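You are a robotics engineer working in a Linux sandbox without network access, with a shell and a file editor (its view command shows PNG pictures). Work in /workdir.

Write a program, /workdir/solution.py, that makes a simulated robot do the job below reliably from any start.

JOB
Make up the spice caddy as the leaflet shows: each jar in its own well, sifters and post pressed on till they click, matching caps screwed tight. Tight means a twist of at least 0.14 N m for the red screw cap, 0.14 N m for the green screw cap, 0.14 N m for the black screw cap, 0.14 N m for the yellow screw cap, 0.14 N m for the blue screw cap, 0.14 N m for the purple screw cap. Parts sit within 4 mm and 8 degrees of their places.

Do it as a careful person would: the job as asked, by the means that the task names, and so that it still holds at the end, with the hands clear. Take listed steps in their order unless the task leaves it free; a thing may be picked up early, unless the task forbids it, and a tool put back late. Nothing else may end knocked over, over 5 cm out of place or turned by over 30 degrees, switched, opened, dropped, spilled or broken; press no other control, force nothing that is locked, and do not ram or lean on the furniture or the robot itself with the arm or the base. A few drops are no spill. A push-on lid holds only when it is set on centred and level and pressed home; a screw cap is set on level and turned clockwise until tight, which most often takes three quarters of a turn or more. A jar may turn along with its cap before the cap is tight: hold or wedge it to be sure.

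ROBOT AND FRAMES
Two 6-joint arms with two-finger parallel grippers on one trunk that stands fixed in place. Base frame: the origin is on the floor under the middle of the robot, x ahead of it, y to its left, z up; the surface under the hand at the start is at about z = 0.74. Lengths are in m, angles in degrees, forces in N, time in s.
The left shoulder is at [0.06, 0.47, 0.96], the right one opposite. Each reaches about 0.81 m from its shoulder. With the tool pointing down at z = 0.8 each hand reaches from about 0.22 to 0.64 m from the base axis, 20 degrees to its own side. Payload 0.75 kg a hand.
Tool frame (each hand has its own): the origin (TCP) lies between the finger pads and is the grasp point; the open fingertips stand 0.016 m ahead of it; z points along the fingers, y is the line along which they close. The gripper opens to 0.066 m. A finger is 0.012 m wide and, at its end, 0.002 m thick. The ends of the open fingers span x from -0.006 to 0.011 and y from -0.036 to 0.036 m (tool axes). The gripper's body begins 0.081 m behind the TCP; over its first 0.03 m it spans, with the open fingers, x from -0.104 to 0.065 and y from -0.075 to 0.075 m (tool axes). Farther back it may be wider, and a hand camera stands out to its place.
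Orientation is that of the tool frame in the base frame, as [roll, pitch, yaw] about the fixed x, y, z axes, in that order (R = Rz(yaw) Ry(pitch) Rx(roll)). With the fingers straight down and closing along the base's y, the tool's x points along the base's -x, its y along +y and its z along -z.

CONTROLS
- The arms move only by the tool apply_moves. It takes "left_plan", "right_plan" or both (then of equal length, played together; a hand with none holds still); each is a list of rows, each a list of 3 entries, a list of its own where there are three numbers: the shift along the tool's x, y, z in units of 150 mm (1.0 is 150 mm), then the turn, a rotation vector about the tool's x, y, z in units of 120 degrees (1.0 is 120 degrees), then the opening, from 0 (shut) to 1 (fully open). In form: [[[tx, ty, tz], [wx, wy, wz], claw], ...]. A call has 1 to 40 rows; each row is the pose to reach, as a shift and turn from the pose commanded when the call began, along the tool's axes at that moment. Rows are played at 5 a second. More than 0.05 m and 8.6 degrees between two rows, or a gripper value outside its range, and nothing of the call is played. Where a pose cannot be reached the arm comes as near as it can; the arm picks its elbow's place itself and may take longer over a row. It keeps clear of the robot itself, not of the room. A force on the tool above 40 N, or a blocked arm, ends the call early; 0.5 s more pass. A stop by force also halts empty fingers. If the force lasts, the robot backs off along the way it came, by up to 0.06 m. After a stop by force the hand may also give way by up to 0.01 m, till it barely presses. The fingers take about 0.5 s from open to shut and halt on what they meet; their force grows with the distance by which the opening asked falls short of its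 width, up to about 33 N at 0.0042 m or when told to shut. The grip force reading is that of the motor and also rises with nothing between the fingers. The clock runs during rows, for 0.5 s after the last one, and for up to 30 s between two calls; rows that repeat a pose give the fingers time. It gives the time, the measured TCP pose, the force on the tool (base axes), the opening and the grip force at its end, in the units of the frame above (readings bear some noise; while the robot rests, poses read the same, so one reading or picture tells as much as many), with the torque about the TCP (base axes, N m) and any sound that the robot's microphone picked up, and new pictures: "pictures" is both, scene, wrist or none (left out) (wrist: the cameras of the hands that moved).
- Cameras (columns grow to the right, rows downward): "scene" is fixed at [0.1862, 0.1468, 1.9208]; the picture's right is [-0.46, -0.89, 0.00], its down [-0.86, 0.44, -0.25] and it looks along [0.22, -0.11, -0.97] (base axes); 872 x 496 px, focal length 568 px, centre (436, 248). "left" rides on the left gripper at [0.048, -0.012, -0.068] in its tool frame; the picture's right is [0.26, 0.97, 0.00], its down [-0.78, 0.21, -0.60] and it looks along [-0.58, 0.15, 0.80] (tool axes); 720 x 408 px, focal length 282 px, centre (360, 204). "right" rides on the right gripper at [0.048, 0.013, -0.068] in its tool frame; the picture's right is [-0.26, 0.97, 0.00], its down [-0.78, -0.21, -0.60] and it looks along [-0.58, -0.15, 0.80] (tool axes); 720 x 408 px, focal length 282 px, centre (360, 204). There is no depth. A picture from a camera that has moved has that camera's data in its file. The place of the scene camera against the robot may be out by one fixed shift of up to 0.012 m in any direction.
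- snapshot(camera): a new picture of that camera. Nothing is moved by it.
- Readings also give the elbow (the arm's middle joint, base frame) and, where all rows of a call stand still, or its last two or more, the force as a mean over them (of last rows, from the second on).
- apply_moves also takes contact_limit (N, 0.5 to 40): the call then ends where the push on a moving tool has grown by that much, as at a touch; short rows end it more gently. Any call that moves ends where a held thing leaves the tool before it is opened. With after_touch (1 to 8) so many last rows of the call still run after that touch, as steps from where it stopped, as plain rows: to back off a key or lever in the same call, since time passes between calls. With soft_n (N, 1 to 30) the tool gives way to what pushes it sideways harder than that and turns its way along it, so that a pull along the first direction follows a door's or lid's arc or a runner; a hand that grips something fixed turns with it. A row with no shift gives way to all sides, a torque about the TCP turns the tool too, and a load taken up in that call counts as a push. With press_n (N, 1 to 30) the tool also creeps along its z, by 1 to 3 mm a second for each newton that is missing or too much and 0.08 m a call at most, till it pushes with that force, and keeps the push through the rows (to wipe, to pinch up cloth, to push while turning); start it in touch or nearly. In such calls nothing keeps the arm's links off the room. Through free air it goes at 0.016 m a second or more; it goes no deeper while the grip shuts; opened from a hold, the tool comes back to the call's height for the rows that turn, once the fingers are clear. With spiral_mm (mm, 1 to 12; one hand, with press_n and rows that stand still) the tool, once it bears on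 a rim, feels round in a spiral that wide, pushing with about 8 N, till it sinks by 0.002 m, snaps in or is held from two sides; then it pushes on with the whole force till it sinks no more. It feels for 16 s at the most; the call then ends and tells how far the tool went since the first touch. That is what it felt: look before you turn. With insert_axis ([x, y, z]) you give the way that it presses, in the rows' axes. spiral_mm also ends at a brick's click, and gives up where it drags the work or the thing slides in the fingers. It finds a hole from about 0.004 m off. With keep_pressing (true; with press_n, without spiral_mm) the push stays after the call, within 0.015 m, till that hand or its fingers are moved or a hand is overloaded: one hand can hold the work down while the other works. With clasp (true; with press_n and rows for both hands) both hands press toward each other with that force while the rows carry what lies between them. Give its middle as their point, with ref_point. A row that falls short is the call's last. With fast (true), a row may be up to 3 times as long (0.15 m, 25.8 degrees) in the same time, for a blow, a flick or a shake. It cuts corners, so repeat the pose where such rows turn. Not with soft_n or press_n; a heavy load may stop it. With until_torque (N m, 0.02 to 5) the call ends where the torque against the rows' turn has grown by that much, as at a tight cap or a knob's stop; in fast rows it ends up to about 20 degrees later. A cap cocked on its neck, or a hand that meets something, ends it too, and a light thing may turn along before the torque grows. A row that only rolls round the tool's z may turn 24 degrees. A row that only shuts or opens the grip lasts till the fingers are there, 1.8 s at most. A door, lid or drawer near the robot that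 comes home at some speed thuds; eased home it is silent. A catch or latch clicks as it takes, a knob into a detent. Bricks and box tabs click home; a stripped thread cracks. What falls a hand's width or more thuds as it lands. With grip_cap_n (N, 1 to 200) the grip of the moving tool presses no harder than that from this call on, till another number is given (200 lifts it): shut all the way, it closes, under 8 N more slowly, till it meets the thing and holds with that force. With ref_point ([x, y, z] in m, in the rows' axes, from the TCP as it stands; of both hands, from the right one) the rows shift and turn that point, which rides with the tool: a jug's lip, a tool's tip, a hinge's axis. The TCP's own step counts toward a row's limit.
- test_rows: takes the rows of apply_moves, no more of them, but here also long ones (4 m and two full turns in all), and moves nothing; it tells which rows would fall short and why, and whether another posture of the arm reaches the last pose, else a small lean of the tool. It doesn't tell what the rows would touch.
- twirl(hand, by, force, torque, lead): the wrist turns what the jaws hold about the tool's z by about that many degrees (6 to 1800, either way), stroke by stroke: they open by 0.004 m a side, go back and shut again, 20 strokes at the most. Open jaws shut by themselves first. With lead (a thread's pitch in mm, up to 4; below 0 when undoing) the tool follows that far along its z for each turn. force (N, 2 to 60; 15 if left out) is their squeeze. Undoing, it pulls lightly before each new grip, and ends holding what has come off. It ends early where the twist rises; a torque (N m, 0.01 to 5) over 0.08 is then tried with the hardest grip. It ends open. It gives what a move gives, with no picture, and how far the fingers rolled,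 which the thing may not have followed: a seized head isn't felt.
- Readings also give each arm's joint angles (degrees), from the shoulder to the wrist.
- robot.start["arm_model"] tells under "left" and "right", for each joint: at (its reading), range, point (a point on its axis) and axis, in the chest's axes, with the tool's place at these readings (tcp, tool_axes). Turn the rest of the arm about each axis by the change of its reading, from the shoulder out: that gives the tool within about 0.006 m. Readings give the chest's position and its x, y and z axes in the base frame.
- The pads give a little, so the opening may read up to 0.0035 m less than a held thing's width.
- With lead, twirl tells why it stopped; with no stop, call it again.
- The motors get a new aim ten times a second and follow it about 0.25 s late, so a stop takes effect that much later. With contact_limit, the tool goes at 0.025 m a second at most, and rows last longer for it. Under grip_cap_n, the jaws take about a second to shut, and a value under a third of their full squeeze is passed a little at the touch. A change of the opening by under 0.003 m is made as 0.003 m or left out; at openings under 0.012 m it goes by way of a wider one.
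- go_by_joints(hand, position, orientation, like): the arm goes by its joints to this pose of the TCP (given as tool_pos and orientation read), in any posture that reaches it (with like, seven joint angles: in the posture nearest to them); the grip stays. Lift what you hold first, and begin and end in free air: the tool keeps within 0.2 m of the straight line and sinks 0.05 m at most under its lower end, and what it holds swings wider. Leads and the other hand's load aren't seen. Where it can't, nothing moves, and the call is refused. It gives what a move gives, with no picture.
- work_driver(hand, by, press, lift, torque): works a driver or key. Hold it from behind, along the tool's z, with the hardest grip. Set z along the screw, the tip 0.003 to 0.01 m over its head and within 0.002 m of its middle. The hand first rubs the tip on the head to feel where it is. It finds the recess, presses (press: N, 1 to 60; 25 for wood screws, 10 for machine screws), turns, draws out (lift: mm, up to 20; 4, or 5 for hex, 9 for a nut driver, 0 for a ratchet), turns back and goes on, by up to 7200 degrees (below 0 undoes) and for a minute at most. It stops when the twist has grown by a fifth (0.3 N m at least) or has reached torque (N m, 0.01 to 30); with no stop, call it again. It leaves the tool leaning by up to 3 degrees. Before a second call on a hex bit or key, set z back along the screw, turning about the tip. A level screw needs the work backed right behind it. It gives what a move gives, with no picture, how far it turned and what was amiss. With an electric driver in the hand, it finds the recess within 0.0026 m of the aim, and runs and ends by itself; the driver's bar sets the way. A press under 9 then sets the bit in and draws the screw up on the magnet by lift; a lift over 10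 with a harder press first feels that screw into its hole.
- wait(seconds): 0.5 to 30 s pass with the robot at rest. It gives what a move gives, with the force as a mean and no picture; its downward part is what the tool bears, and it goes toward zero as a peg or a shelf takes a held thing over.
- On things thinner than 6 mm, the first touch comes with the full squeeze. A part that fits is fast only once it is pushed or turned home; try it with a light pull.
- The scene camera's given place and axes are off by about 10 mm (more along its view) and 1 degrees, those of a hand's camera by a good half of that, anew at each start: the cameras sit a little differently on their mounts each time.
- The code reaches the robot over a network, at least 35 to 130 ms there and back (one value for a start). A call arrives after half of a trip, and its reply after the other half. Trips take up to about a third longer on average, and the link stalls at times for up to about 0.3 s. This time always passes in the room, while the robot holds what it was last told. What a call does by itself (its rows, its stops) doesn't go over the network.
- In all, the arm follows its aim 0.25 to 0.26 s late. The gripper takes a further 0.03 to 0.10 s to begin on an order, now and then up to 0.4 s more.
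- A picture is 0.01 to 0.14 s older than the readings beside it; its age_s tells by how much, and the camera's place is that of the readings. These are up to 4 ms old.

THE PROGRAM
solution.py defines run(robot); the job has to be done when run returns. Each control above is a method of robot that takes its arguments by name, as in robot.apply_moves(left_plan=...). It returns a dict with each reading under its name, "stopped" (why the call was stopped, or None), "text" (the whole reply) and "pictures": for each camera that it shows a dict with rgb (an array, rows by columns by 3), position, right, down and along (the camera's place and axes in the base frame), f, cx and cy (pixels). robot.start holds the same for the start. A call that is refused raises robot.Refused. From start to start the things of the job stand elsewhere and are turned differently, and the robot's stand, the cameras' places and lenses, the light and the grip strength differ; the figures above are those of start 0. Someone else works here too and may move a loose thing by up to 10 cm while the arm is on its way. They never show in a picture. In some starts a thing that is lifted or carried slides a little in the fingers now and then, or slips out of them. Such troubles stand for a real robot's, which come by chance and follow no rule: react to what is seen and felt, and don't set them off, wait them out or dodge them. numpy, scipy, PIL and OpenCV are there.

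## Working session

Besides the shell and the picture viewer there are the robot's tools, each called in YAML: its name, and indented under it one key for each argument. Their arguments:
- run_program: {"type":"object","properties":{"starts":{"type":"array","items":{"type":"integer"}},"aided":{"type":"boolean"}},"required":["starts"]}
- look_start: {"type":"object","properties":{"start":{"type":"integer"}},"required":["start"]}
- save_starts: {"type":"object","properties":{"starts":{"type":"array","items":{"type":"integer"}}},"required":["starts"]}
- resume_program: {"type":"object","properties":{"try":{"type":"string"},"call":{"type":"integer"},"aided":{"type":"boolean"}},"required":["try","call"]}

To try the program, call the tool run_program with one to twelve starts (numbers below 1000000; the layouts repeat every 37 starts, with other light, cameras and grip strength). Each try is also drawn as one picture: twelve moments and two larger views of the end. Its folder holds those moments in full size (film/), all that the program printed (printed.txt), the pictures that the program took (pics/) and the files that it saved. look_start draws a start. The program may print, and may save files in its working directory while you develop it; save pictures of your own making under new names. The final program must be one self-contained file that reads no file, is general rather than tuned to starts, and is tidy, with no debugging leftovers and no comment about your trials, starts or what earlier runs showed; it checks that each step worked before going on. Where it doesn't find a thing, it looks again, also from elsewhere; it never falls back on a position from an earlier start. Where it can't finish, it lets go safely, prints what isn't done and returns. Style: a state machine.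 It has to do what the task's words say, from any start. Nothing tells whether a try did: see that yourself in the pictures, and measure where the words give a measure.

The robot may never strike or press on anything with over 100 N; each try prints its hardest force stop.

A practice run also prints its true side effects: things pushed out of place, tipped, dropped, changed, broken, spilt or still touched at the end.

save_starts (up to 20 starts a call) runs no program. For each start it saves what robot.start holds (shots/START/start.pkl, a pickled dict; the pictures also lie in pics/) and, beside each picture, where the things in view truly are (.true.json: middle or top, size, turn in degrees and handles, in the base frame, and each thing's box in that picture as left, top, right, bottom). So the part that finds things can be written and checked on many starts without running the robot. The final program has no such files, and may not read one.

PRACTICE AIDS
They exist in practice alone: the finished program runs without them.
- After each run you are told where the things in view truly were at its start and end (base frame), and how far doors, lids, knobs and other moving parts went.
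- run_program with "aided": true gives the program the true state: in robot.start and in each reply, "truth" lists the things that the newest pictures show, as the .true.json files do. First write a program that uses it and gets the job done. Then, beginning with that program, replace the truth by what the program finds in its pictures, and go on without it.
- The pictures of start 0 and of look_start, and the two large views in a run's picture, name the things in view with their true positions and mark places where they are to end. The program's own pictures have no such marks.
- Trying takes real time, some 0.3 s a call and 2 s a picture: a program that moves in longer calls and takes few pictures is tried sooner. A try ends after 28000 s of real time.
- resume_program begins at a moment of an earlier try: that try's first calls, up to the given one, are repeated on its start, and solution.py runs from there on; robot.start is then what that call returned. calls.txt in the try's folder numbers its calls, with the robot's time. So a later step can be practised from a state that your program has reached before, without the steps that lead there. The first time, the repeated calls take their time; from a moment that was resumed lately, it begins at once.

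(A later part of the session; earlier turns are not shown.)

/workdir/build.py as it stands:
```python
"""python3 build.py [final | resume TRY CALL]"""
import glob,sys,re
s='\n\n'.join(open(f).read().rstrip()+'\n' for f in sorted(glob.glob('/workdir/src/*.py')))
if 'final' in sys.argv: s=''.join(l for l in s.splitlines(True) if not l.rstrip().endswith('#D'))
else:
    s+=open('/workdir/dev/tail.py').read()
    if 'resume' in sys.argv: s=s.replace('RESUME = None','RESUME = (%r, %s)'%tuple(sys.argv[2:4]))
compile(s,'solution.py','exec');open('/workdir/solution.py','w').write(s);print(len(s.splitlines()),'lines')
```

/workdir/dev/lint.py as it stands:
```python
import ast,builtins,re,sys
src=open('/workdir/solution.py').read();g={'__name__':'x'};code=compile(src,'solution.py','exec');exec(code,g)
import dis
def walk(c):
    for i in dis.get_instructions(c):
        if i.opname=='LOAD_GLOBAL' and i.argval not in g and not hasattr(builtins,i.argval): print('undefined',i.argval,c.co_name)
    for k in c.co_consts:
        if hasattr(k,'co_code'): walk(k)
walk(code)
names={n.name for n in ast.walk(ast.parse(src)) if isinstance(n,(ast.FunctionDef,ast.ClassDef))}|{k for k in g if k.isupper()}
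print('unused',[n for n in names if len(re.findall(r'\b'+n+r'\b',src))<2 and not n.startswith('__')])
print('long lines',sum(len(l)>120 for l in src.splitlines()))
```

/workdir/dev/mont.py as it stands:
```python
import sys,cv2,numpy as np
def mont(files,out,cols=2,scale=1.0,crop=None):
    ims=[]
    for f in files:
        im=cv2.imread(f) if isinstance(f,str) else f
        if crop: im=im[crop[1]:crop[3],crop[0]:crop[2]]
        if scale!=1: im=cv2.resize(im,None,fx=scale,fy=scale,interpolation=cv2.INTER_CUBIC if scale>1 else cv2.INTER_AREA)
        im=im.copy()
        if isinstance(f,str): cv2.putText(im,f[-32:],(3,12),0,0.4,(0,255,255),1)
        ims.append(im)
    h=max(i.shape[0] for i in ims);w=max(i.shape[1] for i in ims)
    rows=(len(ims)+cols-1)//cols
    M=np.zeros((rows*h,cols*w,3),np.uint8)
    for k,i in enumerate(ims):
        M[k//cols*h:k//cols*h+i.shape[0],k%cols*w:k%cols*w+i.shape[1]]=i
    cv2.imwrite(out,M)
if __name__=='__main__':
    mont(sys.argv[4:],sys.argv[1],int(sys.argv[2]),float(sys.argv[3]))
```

```bash
cd /workdir && cat src/g_scout.py; grep -h "screwed\|check paprika" runs/029_start302/log.txt runs/029_start307/log.txt | cut -c1-120
```

```text
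# ---------------------------------------------------------------- looking around

MOST_VIEWS = 60
CADDY_STRAYS = (0.4, 0.4, 1.0, 0.2, 0.2, 0.03)
SLIPS = (((-8, -4, 0, 4, 8), (0,), (0, .004, .008)),
         ((0,), (0,), (.012, .015, .018, .021, .024)),
         ((-24, -12, 0, 12, 24), (-.006, 0, .006), (-.004, .004, .012, .02)))


def glances(points):
    """Points to be seen, each from four sides: the points and the directions to see them from."""
    sides = unit(turn(2, np.arange(4) * np.pi / 2 + np.pi / 4)[:, :, 0] + UP * 0.9)
    return np.repeat(points, 4, 0), np.tile(sides, (len(points), 1))


def features_of(part):
    """The points that tell a part's pose, and the directions to see them from."""
    if part.kind == "jar":
        faces = spun(part.pose, 4)
        points = np.r_[grid((-.016, 0, .016), (-LABEL_OUT,), (LABEL_HEIGHT,)), grid((-.014, .014), (.01,), (JAR_TOP,))]
        return carry(faces, points).reshape(-1, 3), np.repeat(unit(1.1 * UP - faces[:, :3, 1]), len(points), 0)
    if part.kind == "caddy":
        points, sides = glances(np.array([(part.pose @ layout)[:3, 2] for _, layout in prints_of("caddy", "")]))
    else:
        points, sides = glances(carry(part.pose, hull_of(part.kind)[::5]))
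    return points, unit(sides + 0.7 * UP)


def sight_of(view, cameras, points, sides, free):
    """How well cameras like the view's, at these poses, would show each point from its side."""
    pixels = np.int32(np.clip(view.project(inv(cameras), points), 0, np.array(free.shape[::-1]) - 1))
    rays = cameras[:, None, :3, 3] - points
    distance = norm(rays, axis=2)
    facing = np.maximum(0, (rays * sides).sum(2) / distance)
    return free[pixels[..., 1], pixels[..., 0]] * facing ** 4 * np.minimum(1, 0.18 / distance) ** 3


def vantages(room, arm, targets, seen, lowest, near, haste):
    """Postures from which the arm's camera adds most to what the seen views show of the targets."""
    (points, sides), chance, count, load = targets, room.chance, 2500, load_of(arm)
    shown = sum((sight_of(v, v.camera[None], points, sides, v.free)[0] for v in seen), np.zeros(len(points)))
    wanted, free = np.exp(-3 * (shown - shown.min())), cv2.erode(arm.last_view.free, np.ones((21, 21)))
    picked = chance.choice(len(points), count, p=wanted / wanted.sum())
    ways = unit(sides[picked] + chance.normal(0, 0.35, (count, 3)))
    eyes = points[picked] + ways * chance.uniform(0.14, 0.3, (count, 1))
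    rotations = pointing(*chance.uniform((-np.pi, 0, -np.pi), (np.pi, rad(40), np.pi), (count, 3)).T)
    poses = frame(rotations, eyes - rotations @ arm.mount[:3, 3])
    poses[:, 2, 3] = np.maximum(poses[:, 2, 3], lowest)
    joints = arm.joints_for(poses)
    joints = joints[(joint_room(joints) > rad(6)) & (abs(joints[:, 3]) < rad(70))][:500]
    gains = sight_of(arm.last_view, arm.tool_at(joints) @ arm.mount, points, sides, free) @ wanted
    joints = joints[np.argsort(-gains / (1 + haste * abs(joints - near).max(1)))][:150]
    return joints[room.clearance(arm, joints, WIDEST, load=load) > 0.025][:4]


def slips_of(arm, pitches, shifts, depths):
    """How the held part may sit in the tool after a slip."""
    spin, cant = rad({"cap": (10, 0), "jar": (0, 7)}.get(arm.held.kind, (0, 0)))
    return [frame(turn(1, pitch) @ turn(0, k * cant), (x, 0, z)) @ arm.in_hand @ frame(turn(2, k * spin))
            for pitch, x, z, k in grid(rad(pitches), shifts, depths, (-1, 0, 1) if spin or cant else (0,))]


def borne_out(fit):
    """Whether the views show the part where the fit has it."""
    if fit.kind == "caddy":
        return fit.prints > (1.4 if fit.moved < 0.005 else 2.4)
    prints = fit.prints / fit.prints_due if fit.prints_due else 0.5
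    return (fit.edges + 2.3) / (fit.edges_due + 5) + 0.35 * prints > 0.69


class Scout:
    """Moves the arms about the room and keeps what is known of it up to date."""

    def __init__(self, room, arms):
        self.room, self.arms, self.at_work = room, arms, set(arms)
        self.views, self.sightings, self.caddy_astray = [], [], False

    def unseen(self):
        return [p for p in self.room.loose if p.pose is None and all(arm.held is not p for arm in self.arms)]

    def missing(self):
        return [p for p in self.unseen() if not p.given_up]

    def lowest(self):
        """How low a hand may cross the table."""
        lost = [p for p in self.unseen() if p.last_seen is not None]
        return max([(TALLEST + 0.12) * self.caddy_astray]
                   + [TABLE + PAD + min(HEIGHTS[p.kind] + 0.05, 0.175) for p in self.unseen()]
                   + [min(p.last_seen[2] + HEIGHTS[p.kind] / 2 + 0.04, 0.99) for p in lost])

    def park(self, arm):
        if arm in self.at_work:
            rest = frame(pointing(0), arm.shoulder * (1, 0.93, 1) + (0.24, 0, 0.07))
            self.follow_route(arm, arm.joints_for(rest))
            self.at_work.remove(arm)

    def follow_route(self, arm, joints):
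        path = route(self.room, arm, joints, self.lowest())
        if path is None:
            raise Trouble("there is no clear way")
        arm.follow(path)
        arm.resync()

    def travel(self, arm, joints):
        """Takes an arm to a posture, the other one being out of its way."""
        for other in self.arms:
            if other is not arm:
                self.park(other)
        self.at_work.add(arm)
        self.follow_route(arm, joints)

    def look(self, arm, targets, seen, near=None, haste=0.15):
        """A new view that adds to the seen ones."""
        for joints in vantages(self.room, arm, targets, seen, self.lowest(), arm.read if near is None else near, haste):
            if route(self.room, arm, joints, self.lowest()) is not None:
                self.travel(arm, joints)
                break
        view = arm.view()
        if arm.held:
            view.mask(load_of(arm))
        return view

    def calibrate_on_caddy(self, arm):
        """Views the caddy from all round, to learn where it is and what the arm's readings are out by."""
        caddy, seen, count = self.room.caddy, [], 0
        while count < 8:
            if len(seen) > 20:
                raise Trouble("the caddy is not to be seen")
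            targets = features_of(caddy) if caddy.pose is not None else glances(grid((.42, .58), (-.1, .05, .2), (TABLE,)))
            seen.append(self.look(arm, targets, seen, haste=0.0))
            fit = find_caddy(seen[-1])
            if fit:
                count += 1
                self.sightings.append((0, fit.evidence[0]))
                guess = caddy.pose if caddy.pose is not None else on_table(fit.pose)
                caddy.pose, = calibrate(self.arms, [guess], self.sightings)
            D("cal", arm.side, fit and round(fit.prints, 1), deg(arm.read).round(), deg(arm.errors[:6]).round(1))  #D
        self.views += seen
        for view in self.views:
            view.place()

    def scan(self, arm, spots, count):
        """Adds views of those spots of the table that are open to view."""
        room = self.room
        covered = np.min([distance_to(p.kind, carry(inv(p.pose), spots)) for p in (room.caddy, room.leaflet)], 0) < 0
        for _ in range(0 if covered.all() else count):
            self.views = self.views[-MOST_VIEWS:] + [self.look(arm, glances(spots[~covered]), self.views)]

    def scan_side(self, arm, count):
        across = np.arange(0.05, 0.69, 0.06) if arm.side == "left" else np.arange(0.05, -0.56, -0.06)
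        self.scan(arm, grid(np.arange(0.27, 0.76, 0.06), across, (TABLE + 0.03,)), count)

    def find_prints(self):
        for part in self.missing():
            others = [p for p in self.room.things() if p.kind != "leaflet"]
            fit = part.kind != "post" and find_by_print(self.views, part.kind, part.name, others)
            if fit:
                part.pose = self.room.settled(part.kind, fit.pose)
                D("found", part, fit)  #D

    def find_post(self):
        room, post = self.room, self.room.part("post", "")
        fit = post in self.missing() and find_post(self.views, room.things(), (room.front, room.wall))
        if fit:
            post.pose = room.settled("post", fit.pose)
            D("found", post, fit)  #D

    def map_room(self):
        """Calibrates on all the parts found so far and maps the table; gives whether pads and leaflet showed."""
        room, sightings = self.room, []
        parts = [p for p in room.things() if prints_of(p.kind, p.name)]
        fits = [Fit(self.views, p.kind, p.name, p.pose, spread=FLAT if p is room.caddy else LOOSE) for p in parts]
        for index, fit in enumerate(fits):
            sightings += [(index, e.of_prints()) for e in fit.evidence if e.prints > 0.3]
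        for part, pose in zip(parts, calibrate(self.arms, [fit.pose for fit in fits], sightings)):
            part.pose = pose
        for view in self.views:
            view.place()
        room.front, room.wall = edges = find_table_edges(self.views, parts)
        colours = table_map(self.views, PAD, parts, edges)
        room.pads, leaflet = [Part("pad", pose=pose) for pose in find_pads(colours)], find_leaflet(colours)
        if leaflet is not None:
            room.leaflet.pose = leaflet
        for part in parts[1:]:
            part.pose = room.settled(part.kind, part.pose)
        D("room", np.round(edges, 3), len(room.pads), leaflet is not None and leaflet[:2, 3].round(3), room)  #D
        return leaflet is not None and len(room.pads) == 2

    def update(self, part, views, spread=RESTING):
        """Refines a part's pose if the views show it about where it was; gives the fit, else None."""
        prior = levelled(part.pose) if part.kind in ("sifter", "cap") and tilt_of(part.pose) < 8 else part.pose
        fit = best_fit(views, part, [prior], 9, spread)
        if not borne_out(fit):
            fit = best_fit(views, part, spun(prior, 36 if part.kind == "cap" else 1), 20, spread)
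        D(" update", part, fit, "moved", ((fit.pose - part.pose)[:3, 3] * 1e3).round(1))  #D
        if not borne_out(fit):
            return None
        if part.kind == "caddy":
            self.room.move_caddy(fit.pose)
        part.pose = fit.pose
        return fit

    def measure(self, arm, part, views, near, spread):
        """Adds views till the part is measured from two sides; gives whether it is there at all.

        A jar's outline alone is too vague to build on, so each of its fits begins anew.
        """
        prior = part.pose
        for _ in range(4):
            if part.kind == "jar":
                part.pose = prior
            views.append(self.look(arm, features_of(part), views, near, haste=0.6))
            fit = len(views) > 1 and self.update(part, views, spread)
            if fit and fit.witnesses > 1 and fit.prints >= {"caddy": 4.1, "jar": 0.5}.get(part.kind, 0):
                break
        return bool(fit)

    def seek_caddy(self, arm):
        """Looks round the caddy's last place from high up, and follows up any of its labels that shows."""
        room, views, likely = self.room, [], self.room.caddy.pose
        for _ in range(16):
            views.append(self.look(arm, features_of(Part("caddy", pose=likely)), views))
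            guesses = [on_table(pose) for view in views for _, _, pose in guesses_in(view, "caddy", "")
                       if (abs(to_twist(inv(room.caddy.pose) @ pose)) < CADDY_STRAYS).all()]
            fit = best_fit(views, room.caddy, guesses + [likely], 20, FLAT)
            D(" seek", len(guesses), fit)  #D
            if fit.prints > 3.4:
                room.move_caddy(fit.pose)
                self.caddy_astray = False
                return
            likely = fit.pose if fit.prints else shift(*room.chance.uniform(-0.08, 0.08, 2)) @ room.caddy.pose
        raise Trouble("the caddy is not where it was")

    def examine(self, arm, part, views=(), near=None, spread=RESTING):
        """Measures a part afresh; one that is not there, nor has gone along with the caddy, goes missing."""
        room, near = self.room, arm.read if near is None else near
        if not self.caddy_astray and self.measure(arm, part, list(views), near, spread):
            return
        if room.on_caddy(part) or self.caddy_astray:
            self.caddy_astray = True
            self.seek_caddy(arm)
            if self.measure(arm, part, [], near, spread):
                return
        if part in room.loose and not part.done:
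            part.lose()
        raise Trouble(f"the {part} is not where it was")

    def check_hold(self, arm):
        """Measures how the held part sits in the fingers; gives False if it hides its prints."""
        view, part = arm.view(), arm.held
        axis = unit(arm.in_hand[:3, 2] * (1, 0, 1))
        axes, before = view.tool @ frame(turn(1, np.arctan2(axis[0], axis[2]))), view.tool @ arm.in_hand
        due = evidence_of(view, part.kind, part.name, before, 2)
        if part.kind == "jar" and not due.prints_due and due.edges_due < 20:
            return False
        fit = max((best_fit([view], part, [before], reach, HELD, axes) for reach in (2, 6)), key=by_support)
        if fit.prints_due and not fit.prints:
            by_outline = best_fit([view], Part(part.kind), [before], 3, HELD, axes)
            turned = best_fit([view], part, spun(by_outline.pose, 72 if part.kind == "cap" else 1), 3, HELD, axes)
            fit = max(by_outline, turned, key=by_support) if turned.prints else by_outline
        for ranges in SLIPS:
            if fit.outline < 0.7 or not fit.witnesses:
                slipped = best_fit([view], part, view.tool @ slips_of(arm, *ranges), 6, HELD, axes)
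                fit = slipped if slipped.witnesses and slipped.support > fit.support + 0.2 else fit
        D(" hold", part, fit, "slid", (to_twist(inv(view.tool) @ fit.pose @ inv(arm.in_hand)) * np.repeat([57.3, 1e3], 3)).round(1), arm.width)  #D
        if not (fit.outline > 0.3 if part.kind == "post" else fit.witnesses and borne_out(fit)):
            raise Trouble(f"the {part} is not to be seen in the hand")
        arm.in_hand = inv(view.tool) @ fit.pose
        return part.kind == "post" or fit.prints > 0


451 692 STATE check paprika jar left
457 704  check paprika jar [0.8 0.5 0.5] False
769 1080 STATE check paprika sifter left
773 1085  check paprika sifter [0.4 1.5 0.2] False
782 1094 STATE check paprika sifter left
895 1252  screwed onion cap aside 0.6 high -5.7 tilt 1.5
1008 1403  screwed salt cap aside 0.3 high -5.2 tilt 1.4
1113 1545  screwed mustard cap aside 1.3 high -5.2 tilt 0.8
1197 1669  screwed pepper cap aside 1.1 high -6.1 tilt 1.1
1300 1807  screwed thyme cap aside 0.5 high -5.3 tilt 0.7
1363 1886 STATE check paprika cap left
1367 1890  check paprika cap [ 0.9 -0.6  1.2] False
1408 1954  screwed paprika cap aside 1.1 high -5.7 tilt 1.3
438 663 STATE check paprika jar left
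442 668  check paprika jar [ 1.2 -0.7  0.6] False
742 1034 STATE check paprika sifter left
823 1150  screwed onion cap aside 1.2 high -4.4 tilt 1.6
925 1292  screwed salt cap aside 0.5 high -5.1 tilt 1.1
1028 1428  screwed mustard cap aside 1.5 high -5.8 tilt 1.7
1124 1559  screwed pepper cap aside 0.7 high -4.6 tilt 1.3
1231 1706  screwed thyme cap aside 0.5 high -6.0 tilt 0.8
1289 1780 STATE check paprika cap left
1293 1784  check paprika cap [ 1.4 -1.6  0.3] False
1332 1849  screwed paprika cap aside 0.8 high -5.7 tilt 0.3
```

```bash
cd /workdir; ls dev | tr '\n' ' '; nproc; free -g | head -2; df -h /workdir | tail -1
```

```text
M1.pkl W5.pkl __pycache__ arm0.py boot.py cal0.py cal_6.pkl collect.py corr.pkl cs.py ds.py e_arm_old.py ed.py exp.py found.pkl g1.py g2.py g3.py g4.py g5.py h.py j1.py j2.py j3.py j4.py kin0.py lg.py lint.py mont.py o1.py p1.py plot.py q1.py q10.py q11.py q12.py q2.py q3.py q4.py q5.py q6.py q7.py q8.py q9.py r1.py r10.py r11.py r12.py r13.py r14.py r15.py r16.py r17.py r18.py r19.py r2.py r20.py r21.py r22.py r23.py r24.py r25.py r3.py r30.py r31.py r32.py r4.py r5.py r6.py r7.py r8.py r9.py rooms.pkl show.py sl.py sm.py t1.py t10.py t11.py t2.py t3.py t4.py t5.py t6.py t7.py t8.py t9.py tail.py tex.pkl tr.py views.pkl vs.pkl w1.py w2.py w3.py w4.py words.pkl words_38.pkl words_39.pkl words_44.pkl words_45.pkl words_46.pkl words_48.pkl words_50.pkl words_54.pkl words_57.pkl words_60.pkl 2
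               total        used        free      shared  buff/cache   available
Mem:               3           0           3           0           0           3
/dev/vda        252G  4.1G   78G   5% /
```

```bash
cd /workdir && cat dev/tail.py dev/cs.py dev/r32.py dev/sm.py
```

```text
# ======== development harness (not part of the final program)
import pickle as _pk, time as _tm, traceback as _tb, resource as _rs
np.set_printoptions(suppress=True, linewidth=220)
_S = dict(n=0, t=0, truth={}, log=None, cases=[], replies=[], room=None)
_COL = dict(zip(SPICES, 'purple blue yellow black green red'.split()))


def _true(kind, name, pose):
    key = {'caddy': 'spice caddy', 'jar': f'square {name.lower()} jar', 'sifter': 'sifter', 'post': 'post'}.get(kind) or _COL.get(name, '') + ' screw cap'
    c = carry(pose, UP * .029) if kind == 'caddy' else centre_of(kind, pose)
    ts = [t for t in _S['truth'] if key in t['name']]
    if not ts: return ''
    t = min(ts, key=lambda t: norm(t['centre'] - c))
    return ' err%s tt%d' % (((c - t['centre']) * 1e3).round().astype(int), t['tilt'])


def _fmt(a):
    if isinstance(a, Fit):
        return 'p%.1f/%.1f o%.2f/%d w%d %s t%.1f' % (a.prints, a.prints_due, a.outline, a.edges_due, a.witnesses, centre_of(a.kind, a.pose).round(4), tilt_of(a.pose)) + _true(a.kind, a.name, a.pose) + ' #%d' % getattr(a, 'case', -1)
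    if isinstance(a, Room):
        return '\n' + '\n'.join(f'      {p} {p.centre.round(3)} t{tilt_of(p.pose):.0f}' + _true(p.kind, p.name, p.pose) for p in a.things() if p.kind != 'leaflet')
    return str(a)


def D(*a):
    if a[0] == 'TROUBLE': _S['tr'] = _S.get('tr', 0) + 1
    print(_S['n'], '%.0f' % _S['t'], *map(_fmt, a), file=_S['log'], flush=True)


_vinit = View.__init__
def _vi(s, arm, picture):
    _vinit(s, arm, picture); s.n = _S['n']
View.__init__ = _vi
_bf = best_fit
def best_fit(views, part, priors, reach, spread, axes=None):
    f = _bf(views, part, priors, reach, spread, axes); f.case = len(_S['cases'])
    _S['cases'].append(dict(kind=part.kind, name=part.name, priors=np.array(priors), reach=reach, spread=spread, axes=axes, pose=f.pose,
                            views=[(v.n, v.arm.side, v.read, v.width, v.arm.errors, v.arm.given_mount, v.lens, cv2.imencode('.png', v.free)[1]) for v in views]))
    return f
_jinit = Job.__init__
def _ji(s, robot):
    _jinit(s, robot); _S['job'] = s
Job.__init__ = _ji


class _Rb:
    def __init__(s, r): s.r, s.start, s.Refused = r, r.start, r.Refused
    def apply_moves(s, **k):
        if _tm.time() - _T0 > LIMIT or _S['n'] > STOP or _S.get('tr', 0) > 20: raise TimeoutError('dev limit')
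        r = s.r.apply_moves(**k); _S['n'] += 1; _S['t'] = r['time']
        if r.get('truth'): _S['truth'] = r['truth']
        _S['replies'].append({a: b for a, b in r.items() if a not in ('pictures', 'text')})
        if r.get('heard') or r['stopped']: D('   !!', r.get('heard'), r['stopped'])
        return r


def _dump():
    j = _S['job']; r = j.room
    _pk.dump(dict(cases=_S['cases'], replies=_S['replies'], rooms=_S.setdefault('rooms', [])), open('dump.pkl', 'wb'))


_choose = Job.choose
def choose(s):
    r = s.room
    _S.setdefault('rooms', []).append(dict(n=_S['n'], mapped=s.mapped, parts=[dict(vars(p)) for p in (r.caddy, r.leaflet, *r.loose)], edges=(r.front, r.wall), pads=[p.pose for p in r.pads], at_work=[a.side for a in s.scout.at_work],
                                           arms=[{k: v for k, v in vars(a).items() if k in ('errors', 'given_mount', 'aim', 'bias', 'read', 'claw')} for a in s.arms]))
    _dump()
    return _choose(s)
Job.choose = choose
_run = run
RESUME = None
_T0, LIMIT, STOP = _tm.time(), 5400, 3000


def _restore(s):
    d = [x for x in _pk.load(open(f'/workdir/runs/{RESUME[0]}/dump.pkl', 'rb'))['rooms'] if x['n'] == RESUME[1]][0]; r = s.room
    for p, v in zip((r.caddy, r.leaflet, *r.loose), d['parts']): vars(p).update(v)
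    for a, v in zip(s.arms, d['arms']): vars(a).update(v)
    (r.front, r.wall), r.pads, s.mapped = d['edges'], [Part('pad', pose=p) for p in d['pads']], d['mapped']
    s.scout.at_work = {a for a in s.arms if a.side in d['at_work']}; _S['n'] = RESUME[1]


def run(robot):
    _S['log'] = open('log.txt', 'w'); t0 = _tm.time(); rb = _Rb(robot)
    if RESUME:
        rb.start = dict(rb.start, pictures=_pk.load(open('/workdir/shots/0/start.pkl', 'rb'))['pictures'])
        def _jr(s, robot): _ji(s, robot); _restore(s)
        Job.__init__ = _jr
    try: _run(rb)
    except Exception:
        D(_tb.format_exc()); print(_tb.format_exc()[-100:])
    finally:
        D('END real %.0f cpu %.0f rss %.0f' % (_tm.time() - t0, _tm.process_time(), _rs.getrusage(0).ru_maxrss / 1e3)); _dump()
"""offline access to the fit cases of runs"""
import pickle,sys,time,glob,re,json
from types import SimpleNamespace as NS
sys.path.insert(0,'/workdir/dev')
from mont import mont
D=lambda *a:0
for f in sorted(glob.glob('/workdir/src/*.py')): exec(compile(open(f).read(),f,'exec'))
np.set_printoptions(suppress=True,linewidth=200)
ST=pickle.load(open('/workdir/shots/0/start.pkl','rb'));COL=dict(zip(SPICES,'purple blue yellow black green red'.split()))
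def mkarm(side,errors,given):
    a=Arm.__new__(Arm);a.side,a.shoulder,a.errors,a.given_mount,a.blur,a.held,a.claw,a.shunned=side,SHOULDERS[side],errors,given,.8,None,1,[];a.wedging=False;return a
class Run:
    def __init__(s,d):
        s.d=d;x=pickle.load(open(f'/workdir/runs/{d}/dump.pkl','rb'));s.x=x;s.cases,s.replies,s.rooms=x['cases'],x['replies'],x['rooms'];s.off={}
        s.files=sorted(glob.glob(f'/workdir/runs/{d}/pics/*t.json'),key=lambda f:int(f.split('/')[-1].split('_')[0]));s.num=np.array([int(f.split('/')[-1].split('_')[0]) for f in s.files])
        s.keys=np.array([j['position']+j['along']+j['right'] for f in s.files for j in [json.load(open(f))]])
    def match(s,n,side,read,given):
        C=forward(side,read)@given;e=abs(s.keys-np.r_[C[:3,3],C[:3,2],C[:3,0]])@np.repeat([1,.1,.1],3)+1e-6*abs(s.num-n);return e.argmin(),e.min()
    def pic(s,*a): return cv2.imread(s.files[s.match(*a)[0]][:-4]+'png')[...,::-1]
    def view(s,v):
        n,side,read,width,err,given,K,free=v;a=mkarm(side,err,given);a.read,a.width=read,width
        o=View(a,dict(rgb=s.pic(n,side,read,given),f=K[0,0],cx=K[0,2]+.5,cy=K[1,2]+.5));o.n=n
        if free is not None: o.free=cv2.imdecode(free,0)
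        return o
    def views(s,c): return [s.view(v) for v in c['views']]
    def span(s,a,b):
        ref={v[1]:v for c in s.cases for v in c['views']};out=[];T={}
        for side in ref:
            arm=mkarm(side,0,0);arm.sounds='';rd=[]
            for r in s.replies: arm.note(r);rd.append((arm.read,arm.width))
            C=forward(side,np.array([x[0] for x in rd]))@ref[side][5];T[side]=rd,np.c_[C[:,:3,3],C[:,:3,2],C[:,:3,0]]
        for k,f in enumerate(s.files):
            side='left' if 'left' in f else 'right';rd,K=T[side];e=abs(K-s.keys[k])@np.repeat([1,.1,.1],3);e[s.num[k]:]=9;n=e.argmin()+1
            if s.num[k] and a<=n<=b: out.append(s.view((n,side,*rd[n-1],*ref[side][4:7],None)))
        return out
    def room(s,n):
        d=[x for x in s.rooms if x['n']<=n][-1];arms=[mkarm(h,a['errors'],a['given_mount']) for h,a in zip(('right','left'),d['arms'])];r=Room(arms[1])
        for a in arms: a.sounds='';a.note(s.replies[n-1])
        for p,v in zip((r.caddy,r.leaflet,*r.loose),d['parts']): vars(p).update(v)
        (r.front,r.wall),r.pads=d['edges'],[Part('pad',pose=p) for p in d['pads']];return r,arms
    def truth(s,c,pose):
        kind,name=c['kind'],c['name'];key={'caddy':'spice caddy','jar':f'square {name.lower()} jar','sifter':'sifter','post':'post'}.get(kind) or COL[name]+' screw cap'
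        p=carry(pose,UP*.029) if kind=='caddy' else centre_of(kind,pose);ts=[t for t in s.replies[c['views'][-1][0]-1].get('truth',[]) if key in t['name']]
        t=min(ts,key=lambda t:norm(t['centre']-p),default=None)
        return (p-t['centre'],t) if t and norm(p-t['centre'])<.012 else (None,None)
    def fit(s,c,views=None,**k):
        c=dict(c,**k);return best_fit(views or s.views(c),NS(**c),c['priors'],c['reach'],c['spread'],c['axes'])
def crop(v,pose,kind,size=300,half=None,text='',ev=None):
    C=inv(v.camera)@pose;c=v.project(C,[UP*HEIGHTS[kind]/2])[0];r=min(260,(half or max(HEIGHTS[kind]*.62,.03))*282/carry(C,UP*HEIGHTS[kind]/2)[2]);k=size/2/r
    A=np.array([[k,0,size/2-k*c[0]],[0,k,size/2-k*c[1]]]);im=cv2.warpAffine(v.rgb[...,::-1],A,(size,size),flags=cv2.INTER_CUBIC)
    im=np.uint8(np.clip(im*(230/max(60,np.percentile(im,99))),0,255))
    if kind!='caddy':
        for p in v.project(C,outline_of(kind,inv(C)[:3,3])[0])@A[:,:2].T+A[:,2]: cv2.circle(im,(round(p[0]),round(p[1])),1,(0,255,0),-1)
    cv2.putText(im,text,(3,14),0,.45,(0,255,255));return im
import pickle,glob,numpy as np,sys
from numpy.linalg import norm
SH=np.array([[.06,.47],[.06,-.47]])
for f in sorted(glob.glob('runs/02[1-9]*/dump.pkl')+glob.glob('runs/03*/dump.pkl')):
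    x=pickle.load(open(f,'rb'));last={};ev=[]
    for n,r in enumerate(x['replies']):
        hands=[(np.array(r[s+'_tool_pos']),r[s+'_width'],r[s+'_gripper_force']) for s in('left','right')]
        for t in r.get('truth',[]):
            if 'sifter' in t['name']: k=t.get('id',t['name'])
            else: k=t['name']
            c=np.array(t['centre'])
            if k in last:
                c0,n0,h0=last[k]
                d=min(norm(h[0]-c0) for h in hands);d0=min(norm(h[0]-c0) for h in h0)
                if n-n0<=2 and norm(c-c0)>.025 and abs(c[2]-c0[2])<.011 and min(d,d0)>.05 and min(norm(h[0]-c) for h in hands)>.05 and k!='sifter' and all(h[1]>.05 or h[1]<.003 for h in hands):
                    ev.append('%d %s d%.0f r%.2f>%.2f hand%.2f'%(n+1,t['name'][:18],norm(c-c0)*1e3,norm(SH-c0[:2],axis=1).min(),norm(SH-c[:2],axis=1).min(),d))
            last[k]=c,n,hands
    print(f[5:-9],ev)
print(t)
"""python3 dev/sm.py RUNPREFIX : troubles of a batch"""
import glob,sys,re
for d in sorted(glob.glob(f'/workdir/runs/{sys.argv[1]}*')):
    print('==',d.split('/')[-1]);last=None
    for l in open(d+'/log.txt'):
        if re.search('TROUBLE|END|Error',l) or ('!!' in l and not re.search('torque grew|snap|stopped in',l)):
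            n,_,t=l.rstrip().split(' ',2) if l[0].isdigit() else ('','',l.rstrip())
            t=t.replace('TROUBLE ','').split('; the comm')[0][:130]
            if t!=last: print(' ',n,t)
            else: print('   ',n,'"')
            last=t
```

```bash
cd /workdir && python3 build.py && python3 dev/lint.py | tail -5
```

```text
2540 lines
unused []
long lines 12
```

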